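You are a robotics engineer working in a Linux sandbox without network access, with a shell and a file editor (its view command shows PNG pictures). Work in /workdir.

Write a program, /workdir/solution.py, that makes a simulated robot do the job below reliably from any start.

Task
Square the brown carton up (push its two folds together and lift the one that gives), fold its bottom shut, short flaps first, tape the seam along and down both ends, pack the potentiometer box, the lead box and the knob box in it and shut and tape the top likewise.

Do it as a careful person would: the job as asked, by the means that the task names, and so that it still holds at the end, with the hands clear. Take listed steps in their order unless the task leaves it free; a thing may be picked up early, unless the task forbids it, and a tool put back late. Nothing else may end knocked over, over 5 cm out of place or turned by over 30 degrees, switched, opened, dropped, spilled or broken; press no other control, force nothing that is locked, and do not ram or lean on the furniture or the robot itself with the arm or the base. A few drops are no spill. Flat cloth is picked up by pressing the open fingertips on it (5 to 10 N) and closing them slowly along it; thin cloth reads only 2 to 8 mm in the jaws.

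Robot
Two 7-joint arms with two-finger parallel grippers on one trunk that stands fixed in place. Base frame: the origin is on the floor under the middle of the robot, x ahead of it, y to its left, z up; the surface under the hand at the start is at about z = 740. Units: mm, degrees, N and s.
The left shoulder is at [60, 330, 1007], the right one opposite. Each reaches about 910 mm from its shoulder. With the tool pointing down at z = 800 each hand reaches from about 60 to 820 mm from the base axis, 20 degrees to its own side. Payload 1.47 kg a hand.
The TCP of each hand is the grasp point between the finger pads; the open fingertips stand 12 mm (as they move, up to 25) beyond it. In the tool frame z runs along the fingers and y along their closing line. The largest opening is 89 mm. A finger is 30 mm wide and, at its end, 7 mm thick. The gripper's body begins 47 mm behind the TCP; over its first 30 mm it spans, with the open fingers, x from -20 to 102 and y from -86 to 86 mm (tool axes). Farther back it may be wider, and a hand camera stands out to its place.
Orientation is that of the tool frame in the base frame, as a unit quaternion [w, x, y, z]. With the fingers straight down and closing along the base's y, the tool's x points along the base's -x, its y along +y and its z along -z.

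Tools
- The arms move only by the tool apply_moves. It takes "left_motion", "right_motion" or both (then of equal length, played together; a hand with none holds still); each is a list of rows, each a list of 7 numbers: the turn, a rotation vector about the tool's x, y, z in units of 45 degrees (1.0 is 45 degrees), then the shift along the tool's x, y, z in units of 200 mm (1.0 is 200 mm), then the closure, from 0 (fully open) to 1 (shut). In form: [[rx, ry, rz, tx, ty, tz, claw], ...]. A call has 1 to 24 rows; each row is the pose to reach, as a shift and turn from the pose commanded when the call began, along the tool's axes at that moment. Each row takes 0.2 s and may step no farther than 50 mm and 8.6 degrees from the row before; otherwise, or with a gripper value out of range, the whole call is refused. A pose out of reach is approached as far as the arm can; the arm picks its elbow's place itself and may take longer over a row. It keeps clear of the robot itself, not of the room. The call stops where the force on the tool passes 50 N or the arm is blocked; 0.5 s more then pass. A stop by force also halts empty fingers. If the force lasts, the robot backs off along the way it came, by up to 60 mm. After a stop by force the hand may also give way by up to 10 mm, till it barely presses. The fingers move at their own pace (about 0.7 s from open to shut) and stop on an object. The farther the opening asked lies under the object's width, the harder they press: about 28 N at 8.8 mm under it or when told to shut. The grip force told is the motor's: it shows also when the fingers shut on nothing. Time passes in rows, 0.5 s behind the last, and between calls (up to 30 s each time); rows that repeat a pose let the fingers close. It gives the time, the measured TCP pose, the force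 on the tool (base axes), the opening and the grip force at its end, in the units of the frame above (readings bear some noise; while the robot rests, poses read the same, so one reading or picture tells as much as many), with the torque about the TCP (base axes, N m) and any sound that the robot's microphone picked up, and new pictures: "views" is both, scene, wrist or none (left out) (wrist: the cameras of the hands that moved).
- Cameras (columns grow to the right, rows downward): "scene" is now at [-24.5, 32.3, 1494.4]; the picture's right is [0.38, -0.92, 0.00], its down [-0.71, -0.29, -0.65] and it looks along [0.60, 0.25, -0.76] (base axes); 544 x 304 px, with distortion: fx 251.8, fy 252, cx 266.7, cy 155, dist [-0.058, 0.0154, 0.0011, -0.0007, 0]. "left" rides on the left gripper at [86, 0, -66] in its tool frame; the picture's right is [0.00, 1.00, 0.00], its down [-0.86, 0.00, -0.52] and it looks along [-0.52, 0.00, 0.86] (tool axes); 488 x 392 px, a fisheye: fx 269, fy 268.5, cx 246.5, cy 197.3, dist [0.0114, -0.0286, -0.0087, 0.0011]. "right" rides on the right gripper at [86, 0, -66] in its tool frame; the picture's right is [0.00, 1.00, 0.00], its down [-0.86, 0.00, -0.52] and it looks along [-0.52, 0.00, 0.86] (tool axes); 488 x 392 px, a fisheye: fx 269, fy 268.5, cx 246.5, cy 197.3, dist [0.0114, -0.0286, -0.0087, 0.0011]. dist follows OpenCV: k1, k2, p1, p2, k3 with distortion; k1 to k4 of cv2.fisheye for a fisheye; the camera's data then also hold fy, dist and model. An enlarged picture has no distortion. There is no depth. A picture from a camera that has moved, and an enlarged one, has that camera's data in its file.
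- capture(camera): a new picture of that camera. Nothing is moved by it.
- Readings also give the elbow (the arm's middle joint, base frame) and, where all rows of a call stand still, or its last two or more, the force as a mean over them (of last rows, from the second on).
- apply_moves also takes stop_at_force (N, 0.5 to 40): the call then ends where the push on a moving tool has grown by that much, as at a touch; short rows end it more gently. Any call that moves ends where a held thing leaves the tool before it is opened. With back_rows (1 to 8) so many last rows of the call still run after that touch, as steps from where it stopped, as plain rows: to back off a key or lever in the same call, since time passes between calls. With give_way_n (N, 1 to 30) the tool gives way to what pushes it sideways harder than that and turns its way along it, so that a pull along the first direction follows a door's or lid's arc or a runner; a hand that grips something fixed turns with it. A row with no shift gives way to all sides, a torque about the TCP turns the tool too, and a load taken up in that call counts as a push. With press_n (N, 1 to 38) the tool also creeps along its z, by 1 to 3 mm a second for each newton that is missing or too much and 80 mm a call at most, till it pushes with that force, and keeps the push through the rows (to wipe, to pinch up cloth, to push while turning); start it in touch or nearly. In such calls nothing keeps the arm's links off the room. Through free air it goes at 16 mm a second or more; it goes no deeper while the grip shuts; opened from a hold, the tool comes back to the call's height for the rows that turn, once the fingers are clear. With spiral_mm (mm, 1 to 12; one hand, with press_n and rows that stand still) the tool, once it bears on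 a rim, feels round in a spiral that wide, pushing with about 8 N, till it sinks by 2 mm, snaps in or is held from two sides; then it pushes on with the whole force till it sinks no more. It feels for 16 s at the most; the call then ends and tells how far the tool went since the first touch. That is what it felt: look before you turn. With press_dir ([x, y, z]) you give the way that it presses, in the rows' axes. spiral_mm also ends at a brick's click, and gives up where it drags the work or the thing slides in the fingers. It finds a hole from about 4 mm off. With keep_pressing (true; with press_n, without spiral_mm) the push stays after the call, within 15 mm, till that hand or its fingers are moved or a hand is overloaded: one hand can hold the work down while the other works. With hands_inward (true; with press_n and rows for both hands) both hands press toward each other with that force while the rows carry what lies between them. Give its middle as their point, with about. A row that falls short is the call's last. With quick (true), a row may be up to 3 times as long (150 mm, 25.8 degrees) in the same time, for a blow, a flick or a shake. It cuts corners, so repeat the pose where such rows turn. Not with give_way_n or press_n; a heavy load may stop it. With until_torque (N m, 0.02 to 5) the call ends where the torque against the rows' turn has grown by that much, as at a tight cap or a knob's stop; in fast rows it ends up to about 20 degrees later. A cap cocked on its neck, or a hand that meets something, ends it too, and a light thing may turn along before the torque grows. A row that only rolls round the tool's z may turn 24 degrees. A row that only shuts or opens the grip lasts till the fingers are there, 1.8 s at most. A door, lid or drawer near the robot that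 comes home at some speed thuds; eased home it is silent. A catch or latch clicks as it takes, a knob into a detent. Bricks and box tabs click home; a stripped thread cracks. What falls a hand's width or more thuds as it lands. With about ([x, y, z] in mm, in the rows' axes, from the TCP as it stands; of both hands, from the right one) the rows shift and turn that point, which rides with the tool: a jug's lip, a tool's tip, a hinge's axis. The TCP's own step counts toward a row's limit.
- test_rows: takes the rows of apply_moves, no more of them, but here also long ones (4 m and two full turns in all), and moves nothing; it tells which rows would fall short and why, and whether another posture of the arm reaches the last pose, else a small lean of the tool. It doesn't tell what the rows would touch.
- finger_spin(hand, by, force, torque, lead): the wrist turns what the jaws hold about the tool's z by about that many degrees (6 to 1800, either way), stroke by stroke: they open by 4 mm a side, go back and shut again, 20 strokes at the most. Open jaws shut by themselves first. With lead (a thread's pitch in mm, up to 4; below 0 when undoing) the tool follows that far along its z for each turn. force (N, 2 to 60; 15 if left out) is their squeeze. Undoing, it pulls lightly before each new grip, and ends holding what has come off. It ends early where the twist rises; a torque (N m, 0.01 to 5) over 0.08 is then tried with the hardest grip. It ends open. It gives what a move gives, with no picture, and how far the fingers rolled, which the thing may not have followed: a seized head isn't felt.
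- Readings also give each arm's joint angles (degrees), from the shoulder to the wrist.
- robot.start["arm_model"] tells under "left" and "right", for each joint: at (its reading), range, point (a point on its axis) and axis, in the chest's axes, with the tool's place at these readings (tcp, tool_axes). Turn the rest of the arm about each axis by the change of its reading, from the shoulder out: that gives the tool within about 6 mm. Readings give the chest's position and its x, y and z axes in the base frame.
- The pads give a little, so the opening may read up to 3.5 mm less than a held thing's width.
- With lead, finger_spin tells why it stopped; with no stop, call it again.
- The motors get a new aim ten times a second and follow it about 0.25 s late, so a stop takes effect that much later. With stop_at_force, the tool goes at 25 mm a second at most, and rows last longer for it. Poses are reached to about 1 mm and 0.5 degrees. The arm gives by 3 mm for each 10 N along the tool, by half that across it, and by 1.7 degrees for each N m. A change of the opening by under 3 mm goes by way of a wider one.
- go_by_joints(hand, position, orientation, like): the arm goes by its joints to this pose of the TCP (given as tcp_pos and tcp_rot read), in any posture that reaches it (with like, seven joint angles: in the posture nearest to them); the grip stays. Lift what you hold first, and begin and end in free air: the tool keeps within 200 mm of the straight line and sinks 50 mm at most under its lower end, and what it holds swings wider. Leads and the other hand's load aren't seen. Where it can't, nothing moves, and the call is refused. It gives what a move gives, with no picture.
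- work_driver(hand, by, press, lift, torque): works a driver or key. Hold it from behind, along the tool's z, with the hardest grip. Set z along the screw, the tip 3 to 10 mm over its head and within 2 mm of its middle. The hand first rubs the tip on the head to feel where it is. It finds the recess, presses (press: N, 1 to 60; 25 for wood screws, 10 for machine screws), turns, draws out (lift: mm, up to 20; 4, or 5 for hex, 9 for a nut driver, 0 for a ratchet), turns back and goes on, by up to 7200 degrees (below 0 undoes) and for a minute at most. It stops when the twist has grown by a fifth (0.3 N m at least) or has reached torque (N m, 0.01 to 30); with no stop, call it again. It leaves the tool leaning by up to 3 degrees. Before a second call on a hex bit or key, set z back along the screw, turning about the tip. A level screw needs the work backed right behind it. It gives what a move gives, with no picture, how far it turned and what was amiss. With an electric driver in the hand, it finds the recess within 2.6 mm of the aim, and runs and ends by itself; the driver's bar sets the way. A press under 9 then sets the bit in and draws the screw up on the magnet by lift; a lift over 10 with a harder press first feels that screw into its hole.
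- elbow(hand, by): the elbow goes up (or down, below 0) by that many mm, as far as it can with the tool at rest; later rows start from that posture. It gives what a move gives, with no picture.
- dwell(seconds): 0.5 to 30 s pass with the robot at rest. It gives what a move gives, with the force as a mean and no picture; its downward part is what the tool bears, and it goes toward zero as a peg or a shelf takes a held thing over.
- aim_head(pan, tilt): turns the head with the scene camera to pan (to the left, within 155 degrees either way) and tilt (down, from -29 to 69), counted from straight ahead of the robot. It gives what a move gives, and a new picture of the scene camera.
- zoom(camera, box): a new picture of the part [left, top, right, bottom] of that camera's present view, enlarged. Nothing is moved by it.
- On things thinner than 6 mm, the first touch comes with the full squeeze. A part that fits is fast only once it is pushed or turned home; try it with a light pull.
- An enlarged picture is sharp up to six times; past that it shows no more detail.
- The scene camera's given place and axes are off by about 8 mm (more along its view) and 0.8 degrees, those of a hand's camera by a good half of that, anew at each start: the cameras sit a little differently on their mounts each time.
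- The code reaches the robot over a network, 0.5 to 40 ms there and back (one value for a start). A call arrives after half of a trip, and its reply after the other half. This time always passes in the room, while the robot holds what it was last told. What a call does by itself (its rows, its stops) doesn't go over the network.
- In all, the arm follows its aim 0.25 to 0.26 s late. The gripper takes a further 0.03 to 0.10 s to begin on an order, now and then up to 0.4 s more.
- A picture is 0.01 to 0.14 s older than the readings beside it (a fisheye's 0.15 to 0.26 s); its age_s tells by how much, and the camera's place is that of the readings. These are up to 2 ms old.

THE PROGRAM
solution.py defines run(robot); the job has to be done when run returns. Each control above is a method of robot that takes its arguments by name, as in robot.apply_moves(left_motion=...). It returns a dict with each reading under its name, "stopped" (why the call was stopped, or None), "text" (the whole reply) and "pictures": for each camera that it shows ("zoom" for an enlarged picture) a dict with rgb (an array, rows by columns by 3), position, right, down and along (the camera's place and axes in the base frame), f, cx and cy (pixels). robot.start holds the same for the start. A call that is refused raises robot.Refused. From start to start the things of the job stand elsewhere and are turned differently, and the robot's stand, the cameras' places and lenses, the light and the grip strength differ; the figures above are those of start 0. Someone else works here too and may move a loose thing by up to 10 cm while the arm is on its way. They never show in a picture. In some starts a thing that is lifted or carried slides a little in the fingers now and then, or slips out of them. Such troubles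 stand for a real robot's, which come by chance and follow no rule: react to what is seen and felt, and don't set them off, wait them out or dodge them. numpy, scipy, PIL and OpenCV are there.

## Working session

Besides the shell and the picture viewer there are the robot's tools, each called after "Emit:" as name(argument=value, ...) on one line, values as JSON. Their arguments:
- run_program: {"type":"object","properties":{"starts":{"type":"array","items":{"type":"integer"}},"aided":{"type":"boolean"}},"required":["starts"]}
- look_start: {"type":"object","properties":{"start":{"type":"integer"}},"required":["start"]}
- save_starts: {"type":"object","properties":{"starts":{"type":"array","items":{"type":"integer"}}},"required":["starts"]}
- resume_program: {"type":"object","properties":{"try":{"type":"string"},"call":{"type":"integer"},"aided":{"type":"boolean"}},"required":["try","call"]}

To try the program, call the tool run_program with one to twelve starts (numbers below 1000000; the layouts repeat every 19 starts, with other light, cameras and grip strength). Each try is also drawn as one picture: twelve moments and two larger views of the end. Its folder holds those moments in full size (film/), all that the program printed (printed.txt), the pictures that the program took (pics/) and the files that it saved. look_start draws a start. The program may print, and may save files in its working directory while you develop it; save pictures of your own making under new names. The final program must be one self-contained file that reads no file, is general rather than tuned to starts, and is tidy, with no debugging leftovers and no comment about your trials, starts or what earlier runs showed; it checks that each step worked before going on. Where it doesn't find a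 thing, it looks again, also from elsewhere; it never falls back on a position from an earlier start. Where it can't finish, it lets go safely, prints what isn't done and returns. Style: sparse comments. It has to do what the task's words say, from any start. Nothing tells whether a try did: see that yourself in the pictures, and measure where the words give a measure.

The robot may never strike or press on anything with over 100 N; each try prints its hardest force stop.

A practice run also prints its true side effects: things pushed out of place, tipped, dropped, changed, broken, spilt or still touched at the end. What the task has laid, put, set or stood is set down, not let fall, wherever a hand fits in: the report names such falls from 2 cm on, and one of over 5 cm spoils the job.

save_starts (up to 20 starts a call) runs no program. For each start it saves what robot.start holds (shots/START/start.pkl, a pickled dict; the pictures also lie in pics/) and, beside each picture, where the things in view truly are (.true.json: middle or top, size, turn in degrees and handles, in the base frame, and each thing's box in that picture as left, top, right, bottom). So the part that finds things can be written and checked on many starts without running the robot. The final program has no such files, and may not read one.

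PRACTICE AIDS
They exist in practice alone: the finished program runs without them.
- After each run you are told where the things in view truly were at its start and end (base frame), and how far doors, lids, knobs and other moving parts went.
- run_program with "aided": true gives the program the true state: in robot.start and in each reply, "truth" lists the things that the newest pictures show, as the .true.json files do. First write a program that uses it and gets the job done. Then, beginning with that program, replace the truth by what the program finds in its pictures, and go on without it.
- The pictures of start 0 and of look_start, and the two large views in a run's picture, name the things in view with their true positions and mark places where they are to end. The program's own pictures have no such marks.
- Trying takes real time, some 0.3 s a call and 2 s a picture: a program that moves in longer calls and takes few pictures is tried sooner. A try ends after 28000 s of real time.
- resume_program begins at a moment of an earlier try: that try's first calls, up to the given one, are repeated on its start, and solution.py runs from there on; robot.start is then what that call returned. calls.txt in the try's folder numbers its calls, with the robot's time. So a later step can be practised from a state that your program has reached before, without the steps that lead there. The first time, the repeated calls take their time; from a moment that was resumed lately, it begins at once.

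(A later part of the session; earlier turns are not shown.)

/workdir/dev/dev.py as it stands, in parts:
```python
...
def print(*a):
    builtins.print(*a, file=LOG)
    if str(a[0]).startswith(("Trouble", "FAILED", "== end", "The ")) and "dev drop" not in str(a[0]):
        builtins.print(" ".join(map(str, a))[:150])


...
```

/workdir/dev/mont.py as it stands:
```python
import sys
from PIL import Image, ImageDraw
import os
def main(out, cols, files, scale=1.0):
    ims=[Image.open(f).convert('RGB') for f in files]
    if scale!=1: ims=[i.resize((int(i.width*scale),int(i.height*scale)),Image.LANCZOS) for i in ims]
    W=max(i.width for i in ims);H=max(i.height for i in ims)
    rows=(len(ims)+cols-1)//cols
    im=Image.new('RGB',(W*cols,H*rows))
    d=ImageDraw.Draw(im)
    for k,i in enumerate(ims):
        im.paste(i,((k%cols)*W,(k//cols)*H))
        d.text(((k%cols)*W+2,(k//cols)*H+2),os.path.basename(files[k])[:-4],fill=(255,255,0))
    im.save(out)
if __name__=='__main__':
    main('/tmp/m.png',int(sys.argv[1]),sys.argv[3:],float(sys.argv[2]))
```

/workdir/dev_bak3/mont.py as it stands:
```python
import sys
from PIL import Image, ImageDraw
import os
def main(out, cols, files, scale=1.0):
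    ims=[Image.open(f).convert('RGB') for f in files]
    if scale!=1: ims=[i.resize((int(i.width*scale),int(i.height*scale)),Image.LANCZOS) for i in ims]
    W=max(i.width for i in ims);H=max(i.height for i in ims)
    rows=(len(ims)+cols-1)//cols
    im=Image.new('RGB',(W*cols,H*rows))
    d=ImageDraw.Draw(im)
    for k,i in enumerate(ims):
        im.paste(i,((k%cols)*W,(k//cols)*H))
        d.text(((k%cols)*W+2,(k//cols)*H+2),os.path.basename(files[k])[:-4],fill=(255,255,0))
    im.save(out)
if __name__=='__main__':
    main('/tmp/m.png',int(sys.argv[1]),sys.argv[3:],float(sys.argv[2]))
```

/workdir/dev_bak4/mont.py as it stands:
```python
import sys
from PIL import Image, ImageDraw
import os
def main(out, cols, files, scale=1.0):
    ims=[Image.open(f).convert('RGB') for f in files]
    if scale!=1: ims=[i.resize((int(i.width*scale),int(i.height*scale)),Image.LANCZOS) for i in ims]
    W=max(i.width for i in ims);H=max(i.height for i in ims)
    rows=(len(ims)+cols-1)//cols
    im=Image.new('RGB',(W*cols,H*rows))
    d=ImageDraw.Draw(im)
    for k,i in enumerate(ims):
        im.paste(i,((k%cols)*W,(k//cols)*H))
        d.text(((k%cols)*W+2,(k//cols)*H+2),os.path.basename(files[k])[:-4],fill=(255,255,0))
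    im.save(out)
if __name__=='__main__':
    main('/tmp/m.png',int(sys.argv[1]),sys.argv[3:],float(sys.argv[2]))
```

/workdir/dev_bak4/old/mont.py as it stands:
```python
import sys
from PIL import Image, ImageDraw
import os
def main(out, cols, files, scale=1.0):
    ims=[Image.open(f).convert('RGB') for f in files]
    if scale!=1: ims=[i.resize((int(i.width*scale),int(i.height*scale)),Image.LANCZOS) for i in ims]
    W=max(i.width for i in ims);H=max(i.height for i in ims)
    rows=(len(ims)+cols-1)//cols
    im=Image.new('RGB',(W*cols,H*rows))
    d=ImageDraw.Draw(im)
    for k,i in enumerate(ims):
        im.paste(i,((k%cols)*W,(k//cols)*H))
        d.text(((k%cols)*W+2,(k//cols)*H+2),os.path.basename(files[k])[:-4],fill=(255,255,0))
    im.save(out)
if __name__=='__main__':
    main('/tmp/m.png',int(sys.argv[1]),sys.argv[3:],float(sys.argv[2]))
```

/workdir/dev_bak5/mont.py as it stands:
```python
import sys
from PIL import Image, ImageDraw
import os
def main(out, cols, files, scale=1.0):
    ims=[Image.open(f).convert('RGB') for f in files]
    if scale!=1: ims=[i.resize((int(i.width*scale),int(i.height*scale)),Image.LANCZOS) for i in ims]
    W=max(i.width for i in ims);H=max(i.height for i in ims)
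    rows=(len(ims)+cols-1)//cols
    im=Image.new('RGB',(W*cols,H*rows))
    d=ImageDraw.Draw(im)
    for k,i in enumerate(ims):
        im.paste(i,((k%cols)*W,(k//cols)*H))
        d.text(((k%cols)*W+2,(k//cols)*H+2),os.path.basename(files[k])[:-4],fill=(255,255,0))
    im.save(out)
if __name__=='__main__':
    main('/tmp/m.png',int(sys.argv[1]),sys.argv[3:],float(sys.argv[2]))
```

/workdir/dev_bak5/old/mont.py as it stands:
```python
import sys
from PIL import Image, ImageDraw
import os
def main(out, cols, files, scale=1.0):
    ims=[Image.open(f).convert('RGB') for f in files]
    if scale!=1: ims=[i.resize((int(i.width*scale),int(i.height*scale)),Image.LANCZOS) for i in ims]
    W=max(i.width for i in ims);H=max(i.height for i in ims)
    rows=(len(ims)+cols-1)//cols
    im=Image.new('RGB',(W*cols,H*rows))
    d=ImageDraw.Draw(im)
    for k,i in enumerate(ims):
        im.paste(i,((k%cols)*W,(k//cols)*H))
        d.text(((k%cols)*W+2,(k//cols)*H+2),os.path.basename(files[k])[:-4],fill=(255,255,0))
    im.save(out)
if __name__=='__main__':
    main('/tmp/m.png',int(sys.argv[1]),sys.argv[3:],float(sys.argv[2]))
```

```bash
cd /workdir; cat dev/eyes.py; cat dev/x.py | sed -n 1,108p
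```

```text
REACHES = (24, 16, 10, 6, 4, 3, 3)
SURE = {"brown": 0.45, "gun": 0.45, "red": 0.6, "blue": 0.45, "yellow": 0.5}
BOXES = {"potentiometer box": "blue", "lead box": "red", "knob box": "yellow"}


class Eyes:
    def __init__(self, arms):
        self.arms = arms
        self.error = {camera: np.zeros(6) for camera in ("scene", *HANDS)}
        self.table, self.whole, self.camera = {}, {}, "scene"

    def prepare(self, camera, pic):
        tint = chroma(pic["rgb"])
        if camera not in self.table:
            ys = {"scene": np.r_[-480:-240:10, 240:480:10], "left": np.r_[230:520:10], "right": np.r_[-480:-230:10]}
            patch = plan_view(pic, tint, lattice(np.r_[420:690:10], ys[camera], TABLE))
            self.table[camera] = np.median(patch.reshape(-1, 3), 0)
        return {**remount(pic, self.error[camera]), "tint": tint - self.table[camera]}

    def look(self, camera="scene"):
        self.whole[camera] = self.prepare(camera, self.arms.call("capture", camera=camera)["pictures"][camera])
        return self.whole[camera]

    def close_up(self, solids, margin, camera="scene"):
        """An enlarged picture that holds the solids, with about margin (mm) round them."""
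        whole = self.whole[camera] if camera == "scene" else self.look(camera)
        points = np.vstack(solids)
        uv = project(whole, np.vstack([points + margin * d for d in (X, Y, -X, -Y)]))
        size = np.array(whole["rgb"].shape[1::-1])
        half = size * np.clip((np.ptp(uv, axis=0) / size).max(), 0.17, 0.98) / 2
        middle = np.clip((uv.min(0) + uv.max(0)) / 2, half, size - half)
        box = [int(v) for v in np.r_[middle - half, middle + half]]
        return self.prepare(camera, self.arms.call("zoom", camera=camera, box=box)["pictures"]["zoom"])

    def tips(self, h):
        return finger_tips(*self.arms.pose(h), self.arms.width(h))

    def calibrate(self, camera, views):
        """Finds how the camera sits on its mount from (picture, fingertips) pairs."""
        masks = [colour(pic, "dark") for pic, _ in views]
        starts, spread = np.zeros((1, 6)), np.array([0.8, 0.8, 0.8, 8, 8, 12]) * (1 if camera == "scene" else 0.55)

        def draw(error):
            return [[project(remount(pic, error), s) for s in tips] for pic, tips in views]
        if camera == "scene":
            starts = np.array([[0, 0, roll, 0, 0, along] for roll in (-1, 1) for along in (-18.0, 0, 18)])
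            for start in starts:
                shift = np.median([best_shift(mask, shapes, 70) / pic["f"] for mask, shapes, (pic, _) in zip(masks, draw(start), views)], 0)
                start[:2] = np.degrees([shift[1], -shift[0]])
        error, share = max((fit(masks, draw, np.zeros(6), spread, (20, 14, 10, 6, 4, 3, 3), start) for start in starts), key=lambda f: f[1])
        if share > 0.35:
            self.error[camera] = self.error[camera] + error
        return share > 0.35

    def match(self, pic, hue, model, guess, spread):
        """The fitted values and their share of edges; things may look a little larger or smaller than they are."""
        values, share = fit([colour(pic, hue)], lambda v: [[project(pic, s) for s in placed(model, v[:-1], v[-1])]],
                            np.r_[guess, 1], np.r_[spread, 0.01], REACHES)
        return values[:-1], share

    def measure(self, hue, model, guess, spread=(), camera="scene"):
        pic, self.camera = self.close_up(placed(model, guess), 30, camera), camera
        return self.match(pic, hue, model, guess, np.r_[60, 60, 30, spread])

    def find(self, hue, model, guess, spread=(), turns=range(-40, 41, 10), known=True, cameras=("scene", *HANDS)):
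        """The values (x, y, yaw and the model's own) of a thing on the table, or None."""
        guess = np.array(guess, float)
        for camera in cameras:
            if known and camera == cameras[0]:
                values, share = self.measure(hue, model, guess, spread, camera)
                if share > SURE[hue] + 0.1:
                    return values
            for start, _ in likely_places([self.look(camera)], hue, model, guess, turns):
                values, share = self.measure(hue, model, start, spread, camera)
                if share > 0.15 and np.abs(values - start)[:2].max() > 12:
                    values, share = self.measure(hue, model, values, spread, camera)
                if share > SURE[hue]:
                    return values
        return None


def shows(pic, hue, point):
    return sample(colour(pic, hue), project(pic, point + 6 * drum(0, 0, 1, (0,)))[None]).mean() > 0.3


def likely_places(pics, hue, model, guess, turns):
    """The three places on the table where the colour fills the model's outline best, each with its score."""
    level = TABLE + np.mean([s[:, 2].mean() for s in model(*guess[3:])])
    grid = lattice(np.r_[150:960:5], np.r_[-650:700:5], level)
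    scores = np.zeros((len(turns), *grid.shape[:2]))
    for pic in pics:
        eye, plan = pic["position"], plan_view(pic, colour(pic, hue), grid) / len(pics)
        for score, t in zip(scores, turns):
            inner = np.zeros((121, 121), np.uint8)
            for s in placed(model, np.r_[guess[:2], guess[2] + t, guess[3:]]):
                shadow = (eye + (s - eye) * (level - eye[2]) / np.minimum(s[:, 2:] - eye[2], -1))[:, :2] - guess[:2]
                cv2.fillConvexPoly(inner, cv2.convexHull(np.round(shadow[:, ::-1] / 5 + 60).astype(np.int32)), 1)
            band = cv2.dilate(inner, np.ones((7, 7))) - inner
            score += cv2.filter2D(plan, -1, inner / max(inner.sum(), 1) - band / max(band.sum(), 1), borderType=cv2.BORDER_CONSTANT)
    for _ in range(3):
        k, i, j = np.unravel_index(scores.argmax(), scores.shape)
        if scores[k, i, j] < 0.2:
            return
        yield np.r_[grid[i, j, :2], guess[2] + turns[k], guess[3:]], scores[k, i, j]
        scores[:, max(i - 10, 0):i + 11, max(j - 10, 0):j + 11] = 0


def best_shift(mask, shapes, reach):
    """The shift in pixels that lays the shapes' outline best on the mask's edge."""
    i, j, t, n = outline(shapes)
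    corners = np.vstack(shapes)
    points = ((1 - t) * corners[i] + t * corners[j])[::2]
    shifts = lattice(np.r_[-reach:reach:3], np.r_[-reach:reach:3], 0)[..., :2].reshape(-1, 1, 2)
    score = sum(side * sample(mask, points - 4 * side * n[::2] + shifts).mean(1) for side in (1, -1))
    return shifts[score.argmax(), 0]


class Room:
    """Where the table's front edge is, and how far each place on it is from anything but the carton."""

    def __init__(self, pic, gun):
        self.grid = lattice(np.r_[100:1000:4], np.r_[-640:640:4], TABLE)
        a, b, light = np.moveaxis(plan_view(pic, pic["tint"], self.grid), 2, 0)
        free = ((a > -0.06) & (a < 0.22) & (b > -0.085) & (b < 0.26) & (light > -1.3)).astype(np.uint8)
        free = cv2.morphologyEx(free, cv2.MORPH_CLOSE, np.ones((3, 3)))
        front = int(np.percentile(cv2.morphologyEx(free, cv2.MORPH_OPEN, np.ones((7, 7)))[:, 90:230].argmax(0), 75))
        self.edge, free[:front + 3] = self.grid[front, 0, 0], 1
        for s in placed(lambda: gun_model() + [block((60, 155), (-64, -15), (0,))], gun):
            cv2.fillConvexPoly(free, cv2.convexHull(np.round((s - self.grid[0, 0])[:, 1::-1] / 4).astype(np.int32)), 0)
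        self.gap = 4 * (cv2.distanceTransform(free, cv2.DIST_L2, 5) - cv2.distanceTransform(1 - free, cv2.DIST_L2, 5))

    def crowding(self, points, poses, margin):
        """For each pose (x, y, yaw), how deep the points come within margin of other things."""
        c, s = np.cos(np.radians(poses[:, 2:])), np.sin(np.radians(poses[:, 2:]))
        x = poses[:, :1] + c * points[:, 0] - s * points[:, 1] - self.grid[0, 0, 0]
        y = poses[:, 1:2] + s * points[:, 0] + c * points[:, 1] - self.grid[0, 0, 1]
        return np.maximum(margin - sample(self.gap, np.dstack([y, x]) / 4).min(1), 0)

    def work_place(self):
        needs = np.vstack([patch(-135, 135, -140, 140), patch(135, 180, -40, 40)])
        poses = lattice(np.r_[490:526:5], np.r_[25:46:5], 0).reshape(-1, 3)
        cost = (4 * self.crowding(needs, poses, 5) + 4 * np.maximum(self.edge + 135 - poses[:, 0], 0)
                + 0.7 * self.crowding(patch(-60, 60, -140, 140), poses, 55) + np.hypot(poses[:, 0] - 515, poses[:, 1] - 35))
        return poses[cost.argmin(), :2]

    def squaring_way(self, now, place):
        """The poses to slide the flat carton through, if any, so that the fingers fit in beside both of its folds."""
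        card = patch(-127, 127, -183, 183)
        fingers = np.vstack([patch(-52, 52, 190, 228), patch(-52, 52, -228, -190)])
        slides = lattice(np.r_[-160:121:10], np.r_[-80:81:8], 0).reshape(-1, 3)
        poses = np.vstack([now + slides - [0, 0, now[2] * share] for share in (0, 0.25, 0.5, 0.75, 1)] + [now])
        bends = np.array([now + (poses - now) * share for share in (0.5, X, Y + Z)])
        swept = np.array([np.max([self.crowding(card, p, 0) for p in ((now + bend) / 2, bend, (bend + poses) / 2)], 0) for bend in bends])
        overhang = np.maximum(self.edge + 130 - poses[:, 0], 0)
        cost = (6 * self.crowding(fingers, poses, 8) + 0.3 * self.crowding(fingers, poses, 35) + 4 * self.crowding(card, poses, 4)
                + 4 * swept.min(0) + 0.3 * overhang + 6 * np.maximum(overhang - 70, 0) + 2 * np.maximum(abs(poses[:, 2]) - 10, 0)
                + np.maximum(abs(poses[:, 0] - place[0] + 25) - 55, 0) + 0.08 * np.linalg.norm(poses - now, axis=1))
        k = cost.argmin()
        return [bends[swept[:, k].argmin(), k], poses[k]] if cost[k] < cost[-1] - 12 else []


def patch(x0, x1, y0, y1):
    return lattice(np.linspace(x0, x1, 2 + int(x1 - x0) // 16), np.linspace(y0, y1, 2 + int(y1 - y0) // 16), 0).reshape(-1, 3)


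def setm(job):
    job.eyes.look(); job.middle, job.flaps = ON_BOTTOM, np.array([0, 0, -41., -39]); job.see_standing()


def packs(job):
    for name, x, floor in zip(BOXES, (36, -38, 0), (7, 7, 47)):
        job.attempt(job.pack, name, x, floor, tries=5)


def lost(job):
    job.astray = True; job.clearing = np.array([max(job.clearing[0], 550), -270, 0.0]); job.arms.sync(); job.eyes.look()
    job.arms.claw = {h: closure(job.arms.width(h)) for h in HANDS}


def drops(job):
    """dev: lets the gun go at random rows of its way out, three times a seal"""
    rng = np.random.default_rng(int(abs(job.gun[0] * 100)) + 1)
    S = dict(left=0, rows=None, middle=None)
    call, grip = job.arms.call, job.grip_gun
    def gripping():
        up = grip()
        if S["middle"] != job.middle:
            S["middle"], S["left"] = job.middle, 3
        if S["left"]:
            S["left"] -= 1; S["rows"] = S["k"] = int(rng.integers(3, 56))
        return up
    def calling(name, **kw):
        if name == "apply_moves" and "right_motion" in kw and S["rows"] is not None:
            if job.held is None:
                S["rows"] = None
            elif len(kw["right_motion"]) >= S["rows"]:
                rows, k = kw["right_motion"][:23], S["rows"]
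                rows = rows[:k - 1] + [r[:6] + [closure(32)] for r in (rows + rows[-1:])[k - 1:k + 1]]
                S["rows"] = None
                call(name, **{**kw, "right_motion": rows})
                job.arms.sync("right")
                call(name, right_motion=[[0] * 6 + [1.0]] * 2); job.arms.claw["right"] = 1.0
                print("DROP row", S["k"], job.arms.pos("right"), job.arms.width("right"))
                raise Slipped("dev drop %d" % S["k"])
            else:
                S["rows"] -= len(kw["right_motion"])
        return call(name, **kw)
    job.arms.call, job.grip_gun = calling, gripping


def droptest(job, n, seed, lo=17, hi=62):
    rng = np.random.default_rng(seed)
    for k in range(n):
        up = job.attempt(job.grip_gun)
        A = job.arms
        A.move(right=up[:1], mm=10)
        rows = A.steps({"right": up[1:]}, 30, 6)["right"]
        i = int(rng.integers(lo, hi)); i = min(i * len(rows) // 56, len(rows))
        A.move(right=rows[:i], mm=31, deg=6.2)
        A.move(right=[(None, None, closure(32))] * 2 + [(None, None, 1.0)] * 2)
        print("DROP row", i, len(rows), A.pos("right"), A.width("right"))
        job.withdraw()
        job.attempt(job.tidy_gun)


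def edge(job, phi, up=3, x=560):
    A = job.arms
    job.attempt(job.pick_gun)
    low = lambda h: job.hand_for(rolling_at(np.array([x, -250, TABLE + 12.0 + h]), phi))
    A.prepare("right", [job.hand_for(ON_SHOW), low(100), low(up)])
    A.hover(right=[low(100), low(up + 20)], mm=20, deg=5)
    A.play(right=[low(up)], mm=3, stop_at_force=4)
    A.move(right=[(None, None, closure(50))] * 3 + [(A.cmd["right"][0] - 60 * A.cmd["right"][1][:, 2],)], mm=8)
    A.forget("right"); job.held = job.shown = None
    print("DROP edge", phi); peep(job, "scene")
    job.stand_back()
    job.attempt(job.tidy_gun)


def look(job):
    job.eyes.look()


def pulltest(job):
    gun = job.see_gun()[0]; job.see_standing(); job.astray = True
    job.pull_gun(framed(frame_at(gun), ([35.5, 0, 58],))[0]); job.tidy_gun()


def boxdrops(job, seed=0, lo=0.35, hi=1.0, n=2):
    """dev: lets n of the boxes go on their way over, once each"""
    rng = np.random.default_rng(int(abs(job.gun[0] * 100)) + seed)
    S = dict(todo=[list(BOXES)[i] for i in rng.permutation(3)[:n]], armed=False)
    call, grip = job.arms.call, job.grip_box
    def gripping(name):
        out = grip(name)
        S["armed"] = name in S["todo"]
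        if S["armed"]:
            S["todo"].remove(name)
        S["name"] = name
        return out
    def calling(name, **kw):
        if name == "apply_moves" and S["armed"] and len(kw.get("left_motion", ())) > 8:
            S["armed"], rows = False, kw["left_motion"][:23]
            k = int(rng.uniform(lo, hi) * len(rows))
            call(name, **{**kw, "left_motion": rows[:k - 1] + [r[:6] + [closure(66)] for r in (rows + rows[-1:])[k - 1:k + 1]]})
            job.arms.sync("left")
            call(name, left_motion=[[0] * 6 + [1.0]] * 2); job.arms.claw["left"] = 1.0
            print("DROP", S["name"], "row", k, len(rows), np.round(job.arms.pos("left") - frame_at(job.carton)[0]))
            raise Slipped("dev drop %d" % k)
        return call(name, **kw)
    job.arms.call, job.grip_box = calling, gripping
```

```bash
cd /workdir; for s in 1 9; do echo == $s; tail -22 runs/067_start$s/log.txt | cut -c1-200; done; sed -n 200,220p runs/067_start1/calls.txt | cut -c1-260
```

```text
== 1
    roll -114 44 felt 3.6 off [ 0.8 -1.7] F [-4  0  0] L [3 0 0] rip
    roll -114 36 felt 4.2 off [ 1.2 -1.7] F [-4 -1  0] L [3 1 0] 
    roll -114 26 felt 3.3 off [ 1.5 -1.7] F [-3  0  1] L [4 0 0] 
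    roll -114 16 felt 3.6 off [ 2.6 -1.7] F [-4  0  0] L [ 3 -1  1] rip
    roll -114 6 felt 4.7 off [ 3.5 -1.7] F [-5  0  0] L [4 0 0] rip
  tilt 46  t=359 l e[1, 0, 1] F[2.8, -0.3, 0.0] w88 r e[-1, 0, -1] F[-3.0, 0.1, -4.7] w22
  tilt 50 heard: snap t=361 l e[2, 1, 1] F[5.4, 0.2, -0.3] w88 r e[-2, 0, 0] F[-5.5, -0.1, -3.1] w22
Trouble: the tape gun can't be seen
    at tidy_gun:1166 see_gun:1160 call 217
  trouble t=368 l e[0, 0, 0] F[0.6, 0.3, -0.5] w88 r e[0, 1, 0] F[0.5, 0.4, -0.9] w89
    hands in carton's frame [-64. 232. 480.] [ -62. -307.  480.]
Trouble: the tape gun can't be seen
    at tidy_gun:1166 see_gun:1160 call 226
  trouble t=368 l e[0, 0, 0] F[0.6, 0.3, -0.5] w88 r e[0, 1, 0] F[0.5, 0.4, -0.9] w89
    hands in carton's frame [-64. 232. 480.] [ -62. -307.  480.]
Trouble: the tape gun can't be seen
    at tidy_gun:1166 see_gun:1160 call 235
  trouble t=368 l e[0, 0, 0] F[0.6, 0.3, -0.5] w88 r e[0, 1, 0] F[0.5, 0.4, -0.9] w89
    hands in carton's frame [-64. 232. 480.] [ -62. -307.  480.]
FAILED ['File "solution.py", line 777, in attempt', 'File "solution.py", line 771, in attempt', 'File "solution.py", line 1166, in tidy_gun', 'File "solution.py", line 1160, in see_gun'] <run_path>.Fa
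  failed t=368 l e[0, 0, 0] F[0.6, 0.3, -0.5] w88 r e[0, 1, 0] F[0.5, 0.4, -0.9] w89
[ 126.2   15.6 -131.    83.8   12.2  106.1   87.5] [ 13.7  -8.7  -4.2  83.8  -0.8 104.9  99.6]
== 9
    roll -114 36 felt 2.6 off [ 0.4 -1.5] F [-3  1  1] L [2 0 0] 
    roll -114 36 felt 4.4 off [ 2.2 -1.5] F [-4  0  1] L [ 4 -1 -1] 
    roll -114 26 felt 4.2 off [ 2.3 -1.5] F [-4  0  0] L [ 4 -1 -1] rip
    roll -114 16 felt 4.6 off [ 2.6 -1.5] F [-5  2  1] L [ 4 -2 -1] 
    roll -114 6 felt 4.6 off [ 2.5 -1.5] F [-5  1  1] L [ 4 -2 -1] rip
  tilt 46  t=902 l e[1, 1, 1] F[3.8, -0.1, -1.2] w89 r e[-1, 1, 0] F[-5.5, 0.0, -4.6] w22
  tilt 50 heard: snap t=904 l e[2, 2, 2] F[5.0, -0.5, -1.0] w89 r e[-2, 1, 0] F[-6.4, 0.7, -2.5] w22
Trouble: the tape gun can't be seen
    at tidy_gun:1166 see_gun:1160 call 536
  trouble t=912 l e[0, 0, 0] F[-0.6, 0.3, -0.6] w89 r e[0, 0, 0] F[0.4, 0.0, 0.0] w89
    hands in carton's frame [-68. 243. 480.] [ -60. -296.  480.]
Trouble: the tape gun can't be seen
    at tidy_gun:1166 see_gun:1160 call 545
  trouble t=912 l e[0, 0, 0] F[-0.6, 0.3, -0.6] w89 r e[0, 0, 0] F[0.4, 0.0, 0.0] w89
    hands in carton's frame [-68. 243. 480.] [ -60. -296.  480.]
Trouble: the tape gun can't be seen
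    at tidy_gun:1166 see_gun:1160 call 554
  trouble t=912 l e[0, 0, 0] F[-0.6, 0.3, -0.6] w89 r e[0, 0, 0] F[0.4, 0.0, 0.0] w89
    hands in carton's frame [-68. 243. 480.] [ -60. -296.  480.]
FAILED ['File "solution.py", line 777, in attempt', 'File "solution.py", line 771, in attempt', 'File "solution.py", line 1166, in tidy_gun', 'File "solution.py", line 1160, in see_gun'] <run_path>.Fa
  failed t=912 l e[0, 0, 0] F[-0.6, 0.3, -0.6] w89 r e[0, 0, 0] F[0.4, 0.0, 0.0] w89
[ 126.7   15.3 -131.4   83.8   12.2  106.    87.6] [ 13.9  -8.8  -4.2  84.1  -0.8 104.7  99.5]
200 350.4 s apply_moves
201 351.5 s apply_moves
202 352.6 s apply_moves
203 353.7 s apply_moves
204 355.0 s apply_moves
205 356.3 s apply_moves
206 357.6 s apply_moves
207 359.1 s apply_moves
208 360.6 s apply_moves
209 363.0 s apply_moves
210 364.8 s go_by_joints
211 367.7 s go_by_joints
212 367.7 s zoom
213 367.8 s capture
214 367.8 s capture
215 371.1 s capture
216 372.9 s capture
217 374.5 s capture
218 376.2 s capture
219 376.2 s capture
220 376.2 s capture
```

```bash
cd /workdir; python3 -c "
import numpy as np
try: print([1]*(np.float64(-3)>0))
except Exception as e: print(e)"; grep -n "tilt\|Trouble\|    at " runs/067_start7/log.txt | cut -c1-150; echo; grep -n "tilt\|Trouble\|    at " runs/067_start5/log.txt | cut -c1-150;  echo; grep -n "tilt\|Trouble\|    at " runs/067_start2/log.txt | cut -c1-150; echo;  grep -n "tilt\|Trouble\|    at " runs/067_start10/log.txt | cut -c1-150
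```

```text
can't multiply sequence by non-int of type 'numpy.bool'
92:  tilt 46 heard: snap t=362 l e[3, 1, 1] F[4.2, 0.6, 0.2] w89 r e[-2, 1, 0] F[-4.0, 0.3, -4.3] w22
128:Trouble: dev drop 11
129:    at pack:1553 hover:192 move:187 play:165 calling:1896 call 302
150:Trouble: dev drop 14
151:    at pack:1553 hover:192 move:187 play:165 calling:1896 call 349
216:  tilt 46  t=813 l e[1, -1, -2] F[3.1, -0.5, -0.6] w89 r e[-2, 1, -1] F[-3.7, 0.0, -4.2] w22
217:  tilt 50 heard: snap t=814 l e[1, 0, -2] F[4.8, -0.7, -0.4] w89 r e[-2, 0, -1] F[-5.3, 0.4, -4.1] w22
258:Trouble: the tape gun isn't back in its place
259:    at tidy_gun:1188 call 620
303:Trouble: the tape gun isn't back in its place
304:    at tidy_gun:1188 call 784
347:Trouble: the tape gun isn't back in its place
348:    at tidy_gun:1188 call 938

92:  tilt 46 heard: snap t=373 l e[2, 1, -1] F[6.2, -0.9, -0.3] w89 r e[-2, 0, -1] F[-6.8, -0.2, -4.4] w22
95:Trouble: the tape can't be seen all along the seam and down both ends
96:    at tape:1435 call 228
137:  tilt 46 heard: snap t=500 l e[1, 2, 1] F[5.2, 0.2, 0.2] w88 r e[-1, 0, -1] F[-4.8, -0.5, -4.0] w22
147:Trouble: a move was stopped: stopped in row 9 (left hand): the arm was blocked (hand on something outside); the commanded pose is now the measured
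148:    at tip_over:1042 carry:1021 move:189 call 313
151:Trouble: the carton can't be seen as expected
152:    at tip_over:1032 see_carton:814 see:808 call 340
155:Trouble: the carton can't be seen as expected
156:    at tip_over:1032 see_carton:814 see:808 call 362

63:Trouble: a move was stopped: stopped in row 11 (right hand): the held thing left the tool; the commanded pose is now the measured one
64:    at tape:1428 lay_tape:1391 come_in:1594 hover:192 move:189 call 171
70:    at drag_gun:1260 take_hold:1215 move:189 call 189
79:    at drag_gun:1260 take_hold:1215 move:189 call 213
136:  tilt 46  t=599 l e[1, 0, 0] F[3.3, 0.0, -0.2] w89 r e[-1, 1, 0] F[-3.7, -0.1, -4.4] w22
137:  tilt 50 heard: snap t=601 l e[2, 1, 0] F[4.1, 0.6, -0.6] w89 r e[-2, 1, 0] F[-4.0, -0.6, -3.7] w22

96:Trouble: the roller doesn't meet the carton
97:    at tape:1428 lay_tape:1414 roll:1617 call 213
140:Trouble: the roller doesn't meet the carton
141:    at tape:1428 lay_tape:1413 roll:1617 call 285
192:Trouble: the roller doesn't meet the carton
193:    at tape:1428 lay_tape:1414 roll:1617 call 375
242:Trouble: the roller doesn't meet the carton
243:    at tape:1428 lay_tape:1414 roll:1617 call 464
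290:Trouble: the roller doesn't meet the carton
291:    at tape:1428 lay_tape:1414 roll:1617 call 540
340:Trouble: the roller doesn't meet the carton
341:    at tape:1428 lay_tape:1414 roll:1617 call 629
```

```bash
cd /workdir; sed -n 76,99p runs/067_start10/log.txt | cut -c1-150; grep -n "def note_roll" -A8 dev/dev.py; grep "place" runs/067_start10/log.txt
```

```text
    roll -85 53 felt 7.6 off [-1.9  1. ] F [0 0 8] L [ 0  1 -1] rip
tape at [114.   0.  16.] min 0.52 med 0.56 share 1.00
  backed t=356 l e[-1, 0, 1] F[1.8, 1.0, 0.4] w89 r e[1, 1, 3] F[-0.1, -0.6, 1.2] w22
    carton [] true [522.5  27.  867. ] front [519. -50.] yaw 0.0 bbf=90 btf=1 bw=93 fbf=90 lbf=94 lw=87 rbf=100 rtf=0 rw=87 [0.32]
    roll -100 53 felt 1.8 off [0.1 2.7] F [0 0 2] L [2 0 1] 
    roll -100 53 felt 4.0 off [ 0.1 -0.3] F [0 0 4] L [1 1 1] rip
    roll -110 53 felt 3.1 off [ 0.1 -0.8] F [0 0 4] L [0 1 0] 
    roll -110 53 felt 2.2 off [-2.9 -1.5] F [0 0 2] L [0 1 0] 
    roll -114 49 felt 4.5 off [-2.4 -2.2] F [-1  0  7] L [1 0 0] 
    roll -114 49 felt 4.6 off [-5.1 -3.6] F [-1  0  8] L [0 0 1] 
    roll -114 49 felt 4.8 off [-7.8 -4.8] F [0 0 9] L [0 1 0] 
    roll -114 49 felt 5.6 off [-10.6  -6. ] F [-1 -1 10] L [0 0 0] 
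    roll -114 49 felt 5.5 off [-13.4  -7.2] F [-1  0  9] L [0 0 1] 
    roll -114 49 felt 6.6 off [-16.   -8.6] F [-1 -1 12] L [0 1 0] 
    roll -114 49 felt 7.1 off [-18.7  -9.8] F [-2 -1 11] L [0 0 0] 
    roll -114 49 felt 8.0 off [-21.4 -11.2] F [-2  0 13] L [ 1  0 -1] 
    roll -114 49 felt 7.9 off [-24.  -12.7] F [-2 -2 13] L [-1  0  0] 
    roll -114 49 felt 8.6 off [-26.7 -14. ] F [-3  0 13] L [ 0 -1  0] 
    roll -114 49 felt 9.4 off [-29.2 -15.6] F [-3 -1 14] L [0 0 0] 
    roll -114 49 felt 10.7 off [-31.8 -17.2] F [-3 -1 16] L [0 2 0] 
Trouble: the roller doesn't meet the carton
    at tape:1428 lay_tape:1414 roll:1617 call 213
  trouble t=375 l e[-1, -1, 0] F[-0.4, -0.5, 0.1] w89 r e[1, 1, 2] F[0.0, -0.2, -3.6] w22
    hands in carton's frame [128.  -1. 148.] [-249.   -6.  419.]
123:def note_roll(job, x, z, facing, felt, offset, free):
124-    A = job.arms
125-    print("    roll %.0f %.0f felt %.1f off %s F %s L %s %s" % (x, z, felt, np.round(offset[::2], 1), np.round(A.force("right") - free).astype(int), np.round(A.force("left")).astype(int), " ".join(re.findall(r"heard: (.*)", A.now["text"]))[:30]))
place [525.0, 25.0] [0.64]
```

```bash
cd /workdir; sed -n 62,150p runs/067_start5/log.txt | cut -c1-170
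```

```text
    roll 114 6 felt 5.0 off [0. 0.] F [5 0 1] L [0 0 8] 
    roll 114 6 felt 5.1 off [3.5 0. ] F [5 0 0] L [-1  0  8] 
    roll 114 24 felt 4.9 off [3.7 0. ] F [ 5 -1  0] L [0 0 8] 
    roll 114 42 felt 4.8 off [3.5 0. ] F [5 0 0] L [0 0 8] 
    roll 110 53 felt 2.7 off [3.2 0. ] F [3 0 1] L [ 0 -1  6] 
    roll 105 53 felt 5.8 off [ 2.3 -1.5] F [2 0 6] L [1 1 7] rip
    roll 85 53 felt 8.4 off [ 2.3 -1.6] F [3 0 8] L [1 0 5] rip
    roll 60 53 felt 7.2 off [ 2.3 -1.1] F [3 0 7] L [2 0 6] rip
    roll 35 53 felt 7.3 off [ 2.3 -1.1] F [2 0 7] L [1 0 6] rip
    roll 10 53 felt 7.1 off [ 2.3 -0.9] F [2 0 7] L [0 0 0] rip, rip
    roll -15 53 felt 6.0 off [ 2.3 -0.5] F [ 2 -1  6] L [0 0 1] rip
    roll -40 53 felt 7.5 off [ 2.3 -0.5] F [ 2 -1  8] L [1 1 0] rip, rip
    roll -65 53 felt 4.8 off [2.3 0.8] F [2 0 5] L [0 0 0] rip
    roll -85 53 felt 7.2 off [ 2.3 -0.5] F [2 0 7] L [0 0 0] rip
tape at [114.   0.  16.] min -0.02 med 0.00 share 0.00
  backed t=356 l e[1, 1, -1] F[3.3, 0.3, 1.9] w89 r e[-1, -1, 4] F[-0.7, -0.2, 4.1] w22
    carton [] true [511.5  39.5 867. ] front [508. -37.] yaw 0.0 bbf=90 btf=1 bw=93 fbf=90 ftf=0 lbf=93 rbf=100 rw=87 [0.33]
    roll -100 53 felt 3.9 off [1.  0.9] F [1 0 4] L [2 0 1] rip
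    roll -110 53 felt 2.3 off [1.  0.2] F [ 0 -1  3] L [2 0 0] 
    roll -110 53 felt 0.6 off [-1.9 -0.4] F [ 0 -1  1] L [ 2 -1  0] 
    roll -110 53 felt 0.2 off [-1.2 -1.8] F [ 0 -1  0] L [1 1 1] 
    roll -110 53 felt 3.6 off [-0.3 -3.3] F [-2 -1  3] L [1 0 0] 
    roll -114 49 felt -0.9 off [-0.2 -3.4] F [1 0 0] L [1 1 1] 
    roll -114 49 felt -0.3 off [ 1.4 -4.4] F [1 0 1] L [2 0 0] 
    roll -114 49 felt 1.9 off [ 2.8 -5.2] F [-1  0  2] L [2 0 0] 
    roll -114 44 felt 2.5 off [ 3.5 -5.6] F [-2  0  2] L [4 0 0] rip
    roll -114 36 felt 3.2 off [ 5.  -5.6] F [-3  1  1] L [4 0 1] 
    roll -114 26 felt 2.9 off [ 6.2 -5.6] F [-3  0  0] L [4 0 0] 
    roll -114 16 felt 3.3 off [ 7.8 -5.6] F [-3  0  0] L [4 0 0] rip
    roll -114 6 felt 4.9 off [ 8.9 -5.6] F [-5 -1  1] L [ 6 -1  1] 
  tilt 46 heard: snap t=373 l e[2, 1, -1] F[6.2, -0.9, -0.3] w89 r e[-2, 0, -1] F[-6.8, -0.2, -4.4] w22
  gun down -1.1 t=400 l e[0, 0, 0] F[0.6, 0.1, 1.2] w89 r e[0, 0, 0] F[-1.3, 1.0, -2.4] w22
carton [511.0, 34.5, 2.1, -2.8, 90.0, 90.0, 82.8, 85.7] true [511.   34.5 866. ] front [511. -42.] yaw 2.0 bbf=90 bw=93 fbf=90 lbf=93 lw=87 rbf=100 [0.79]
Trouble: the tape can't be seen all along the seam and down both ends
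    at tape:1435 call 228
  trouble t=407 l e[0, 0, 0] F[-0.5, -0.2, 0.1] w89 r e[0, 0, 0] F[0.0, -0.4, 0.3] w89
    hands in carton's frame [-52. 237. 480.] [ -72. -302.  481.]
tape gun [489.8, -406.5, 11.0, 0.0, 0.0, 1.0] [0.65]
carton [510.8, 34.4, 2.1, -2.7, 90.0, 90.0, 82.5, 84.4] true [511.   34.5 866. ] front [511. -42.] yaw 2.0 bbf=90 bw=93 fbf=90 lbf=93 lw=87 rbf=100 [0.84]
tape gun [489.8, -406.5, 11.1, 0.0, 0.0, 1.0] [0.66]
unmoved? right 0.31 [2.4, -2.7, 0.2] [0.31]
  gripped t=416 l e[0, 0, 0] F[-0.4, 0.5, 0.8] w89 r e[0, 0, 1] F[0.3, -1.0, -0.3] w22
in hand [ 4.4 -1.3 -3.8] 0.28 centre err [-4.2  0.1  0.4] handle [-97.8 -16.9  29.3]
unmoved? scene 0.40 [0.7, 1.1, 0.3] [0.40]
  held t=434 l e[0, -2, 4] F[-2.1, 1.1, 8.8] w48 r e[-1, 0, 0] F[-0.3, 0.3, -4.2] w22
    carton [] true [511.5  34.  866. ] front [511. -43.] yaw 2.0 bbf=90 btf=0 bw=93 fbf=90 ftf=1 lbf=93 lw=87 rbf=100 [0.40]
    roll 114 6 felt 2.3 off [0. 0.] F [2 1 0] L [-2  1  9] 
    roll 114 6 felt 5.4 off [-1.2  0. ] F [5 1 1] L [-2  0  8] rip
    roll 114 24 felt 4.5 off [-0.5  0. ] F [ 4  0 -1] L [-2  1  9] rip
    roll 114 42 felt 4.9 off [-1.3  0. ] F [ 5  1 -1] L [-3  1  8] rip
    roll 110 53 felt 3.1 off [-1.5  0. ] F [0 0 4] L [-2 -1  8] rip
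    roll 105 53 felt 4.2 off [-2.2 -1.3] F [0 0 4] L [-1  0  7] 
    roll 105 53 felt 6.2 off [-2.2 -1.9] F [0 1 6] L [-1  0  8] 
    roll 85 53 felt 7.5 off [-2.2 -1.8] F [0 1 8] L [-1  1  8] rip
    roll 60 53 felt 6.8 off [-2.2 -1.6] F [1 1 7] L [-1  0  8] rip
    roll 35 53 felt 7.4 off [-2.2 -1.7] F [0 1 7] L [-1  0  7] rip
    roll 10 53 felt 7.0 off [-2.2 -1.5] F [1 1 7] L [0 0 0] rip
    roll -15 53 felt 6.0 off [-2.2 -1.1] F [0 0 6] L [-1 -1  0] rip
    roll -40 53 felt 6.8 off [-2.2 -1.1] F [1 0 7] L [ 0 -1  1] rip, rip
    roll -65 53 felt 6.3 off [-2.2 -0.5] F [1 0 6] L [0 0 0] rip
    roll -85 53 felt 7.2 off [-2.2 -0.2] F [0 0 7] L [-1  0  0] rip
tape at [114.   0.  16.] min 0.48 med 0.50 share 1.00
  backed t=486 l e[1, 1, 1] F[3.4, 1.0, 2.3] w89 r e[0, -1, 3] F[0.0, -0.2, 2.4] w22
    carton [] true [510.  34. 867.] front [510. -43.] yaw 2.0 bbf=90 bw=93 fbf=90 ftf=1 lbf=93 rbf=100 rw=87 [0.40]
    roll -100 53 felt 4.0 off [-0.2  1.2] F [0 1 4] L [2 2 1] rip
    roll -110 53 felt 2.8 off [-0.2  0.6] F [0 1 3] L [ 1  0 -1] 
    roll -110 53 felt 1.0 off [-3.  -0.3] F [-1  0  1] L [1 0 0] 
    roll -110 53 felt 4.1 off [-2.4 -1.5] F [-2  0  4] L [ 2  0 -1] 
    roll -114 49 felt 2.3 off [-2.4 -1.4] F [-2  0  1] L [0 1 0] 
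    roll -114 44 felt 0.8 off [-1.8 -1.8] F [-1  0  0] L [ 2 -1  0] 
    roll -114 44 felt 3.6 off [ 1.3 -1.8] F [-4  1  0] L [3 0 0] 
    roll -114 36 felt 2.9 off [ 1.7 -1.8] F [-3  1  0] L [4 0 0] 
    roll -114 26 felt 3.5 off [ 3.3 -1.8] F [-4  0  1] L [ 3  0 -1] rip
    roll -114 16 felt 4.6 off [ 4.2 -1.8] F [-5  0  0] L [ 4 -1  0] 
    roll -114 6 felt 4.3 off [ 4.1 -1.8] F [-4  0  0] L [4 0 1] rip
  tilt 46 heard: snap t=500 l e[1, 2, 1] F[5.2, 0.2, 0.2] w88 r e[-1, 0, -1] F[-4.8, -0.5, -4.0] w22
  gun down -0.6 t=528 l e[0, 0, 0] F[-0.1, 0.2, 0.0] w88 r e[0, 0, 0] F[0.7, 0.8, -3.1] w22
carton [510.1, 28.8, 4.6, -2.6, 90.0, 90.0, 83.0, 85.9] true [510.  29. 866.] front [513. -48.] yaw 5.0 bbf=90 bw=93 fbf=90 lbf=93 lw=87 rbf=100 [0.73]
tape at [-102.    0.   53.] min 0.57 med 0.60 share 1.00
tape at [-114.    0.   16.] min 0.56 med 0.59 share 1.00
tape gun [488.6, -407.1, 11.0, 0.0, 0.0, 1.0] [0.66]
== 6_turn_over: call 303 t=535
carton [510.0, 28.9, 4.6] true [510.  29. 866.] front [513. -48.] yaw 5.0 bbf=90 bw=93 fbf=90 lbf=93 lw=87 rbf=100 [0.80]
unmoved? scene 0.79 [-0.1, -0.1, -0.1] [0.79]
  squeezed -8.2 t=547 l e[1, 7, 0] F[-0.6, 9.7, 1.7] w60 r e[2, -8, 0] F[-1.4, -9.4, 3.0] w61
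Trouble: a move was stopped: stopped in row 9 (left hand): the arm was blocked (hand on something outside); the commanded pose is now the measured one
    at tip_over:1042 carry:1021 move:189 call 313
  trouble t=550 l e[0, 0, 0] F[-0.5, 2.5, -0.2] w60 r e[0, 0, 0] F[0.0, -1.5, -0.6] w60
    hands in carton's frame [ -2.  96. 197.] [ -10. -107.  193.]
```

```bash
cd /workdir; ls runs/067_start10 | head -80 | tr '\n' ' '; ls runs/067_start10/film; grep -n "edge" runs/067_start10/printed.txt | head -3; python3 dev/mont.py 3 1 runs/067_start10/trouble_21*; sed -n 50,76p runs/067_start10/log.txt | cut -c1-150
```

```text
calls.txt film film.png fit_025.png fit_027.png fit_029.png fit_030.png fit_035.png fit_046.png fit_051.png fit_061.png fit_065.png fit_079.png fit_080.png fit_084.png fit_096.png fit_100.png fit_111.png fit_115.png fit_126.png fit_127.png fit_131.png fit_140.png fit_141.png fit_145.png fit_152.png fit_153.png fit_154.png fit_158.png fit_167.png fit_228.png fit_229.png fit_230.png fit_234.png fit_243.png fit_300.png fit_301.png fit_305.png fit_316.png fit_317.png fit_321.png fit_330.png fit_390.png fit_391.png fit_395.png fit_407.png fit_408.png fit_412.png fit_421.png fit_479.png fit_480.png fit_481.png fit_485.png fit_494.png fit_555.png fit_556.png fit_560.png fit_572.png fit_573.png fit_577.png fit_586.png fit_644.png grip_0296.png grip_0426.png grip_0571.png grip_0725.png grip_0852.png grip_1005.png log.txt pics printed.txt solution.py state_0_survey.txt state_1_square.txt state_2_boxdrops.txt state_3_stand_up.txt state_4_shut168.txt state_5_seal.txt tape_194_114.png tape_269_114.png 00_0s.png
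01_32s.png
02_96s.png
03_174s.png
04_304s.png
05_433s.png
06_555s.png
07_649s.png
08_800s.png
09_913s.png
10_1080s.png
11_1112s.png
  long t=270 l e[0, -4, 4] F[0.7, -3.5, 7.9] w0 r e[1, 5, 6] F[2.2, 3.3, 7.3] w0
    carton [] true [524.   25.5 866. ] front [520. -51.] yaw 0.0 bbf=89 btf=0 bw=93 fbf=86 ftf=0 lbf=101 lw=87 rbf=101 rtf=0 rw=87 [0.83]
carton [524.4, 25.4, -0.5, -2.8, 90.0, 90.0, 43.9, 42.2] true [524.   25.5 866. ] front [520. -51.] yaw -1.0 bbf=44 bw=93 fbf=42 lbf=100 lw=87 rbf=100
== 5_seal: call 152 t=277
carton [524.4, 25.5, -0.5, -2.8, 90.0, 90.0, 43.9, 42.1] true [524.   25.5 866. ] front [520. -51.] yaw -1.0 bbf=44 bw=93 fbf=42 lbf=100 lw=87 rbf=100
tape gun [645.8, -371.3, 10.3, 0.0, 0.0, 1.0] [0.58]
unmoved? right 0.39 [1.1, -2.8, 0.1] [0.39]
  gripped t=286 l e[0, 0, 0] F[0.2, -0.2, -0.1] w89 r e[1, 0, 1] F[-0.1, -0.7, 0.2] w22
in hand [ 2.9 -2.3 -0.2] 0.31 centre err [-3.2 -0.2  1.2] handle [-96.4 -16.3  31.5]
unmoved? scene 0.32 [0.4, 0.3, 0.1] [0.32]
  held t=304 l e[2, -1, 6] F[0.6, -1.3, 8.6] w44 r e[0, 0, 0] F[0.1, -0.2, -5.0] w22
    carton [] true [524.  26. 866.] front [520. -51.] yaw -1.0 bbf=88 btf=0 bw=93 fbf=88 ftf=0 lbf=94 lw=87 rtf=0 [0.32]
    roll 114 6 felt 2.8 off [0. 0.] F [3 0 0] L [-1  0  9] 
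    roll 114 6 felt 5.1 off [-0.3  0. ] F [5 0 1] L [-1  0  8] rip
    roll 114 24 felt 4.1 off [-0.2  0. ] F [ 4  0 -1] L [-1  0  8] rip
    roll 114 42 felt 4.7 off [-1.8  0. ] F [ 5 -1 -1] L [-3  0  8] rip
    roll 110 53 felt 5.9 off [-2.3  0. ] F [3 0 5] L [0 0 6] rip
    roll 105 53 felt 5.7 off [-1.9  0.6] F [0 0 6] L [0 0 6] 
    roll 85 53 felt 4.3 off [-1.9  0.5] F [ 1 -1  4] L [0 0 6] rip
    roll 85 53 felt 5.5 off [-1.9 -0.5] F [0 0 6] L [0 1 6] 
    roll 60 53 felt 6.7 off [-1.9 -1. ] F [1 0 7] L [1 0 7] rip
    roll 35 53 felt 6.8 off [-1.9 -1.1] F [2 0 7] L [0 1 6] rip
    roll 10 53 felt 5.9 off [-1.9 -1.1] F [1 1 6] L [-1  0 -1] rip, rip
    roll -15 53 felt 8.4 off [-1.9 -1.2] F [ 0 -1  8] L [1 0 0] rip
    roll -40 53 felt 7.0 off [-1.9  0.2] F [ 0 -1  7] L [0 0 0] rip, rip
    roll -65 53 felt 5.9 off [-1.9  1.1] F [0 0 6] L [0 0 0] rip
    roll -85 53 felt 7.6 off [-1.9  1. ] F [0 0 8] L [ 0  1 -1] rip
```

```bash
cd /workdir; ls runs/067_start10/trouble* ; python3 dev/mont.py 3 1 runs/067_start10/trouble_213* runs/067_start10/film/0[4568]*; echo ok
```

```text
runs/067_start10/trouble_213_scene.png
runs/067_start10/trouble_214_left.png
runs/067_start10/trouble_215_right.png
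runs/067_start10/trouble_285_scene.png
runs/067_start10/trouble_286_left.png
runs/067_start10/trouble_287_right.png
runs/067_start10/trouble_375_scene.png
runs/067_start10/trouble_376_left.png
runs/067_start10/trouble_377_right.png
runs/067_start10/trouble_464_scene.png
runs/067_start10/trouble_465_left.png
runs/067_start10/trouble_466_right.png
runs/067_start10/trouble_540_scene.png
runs/067_start10/trouble_541_left.png
runs/067_start10/trouble_542_right.png
runs/067_start10/trouble_629_scene.png
runs/067_start10/trouble_630_left.png
runs/067_start10/trouble_631_right.png
ok
```

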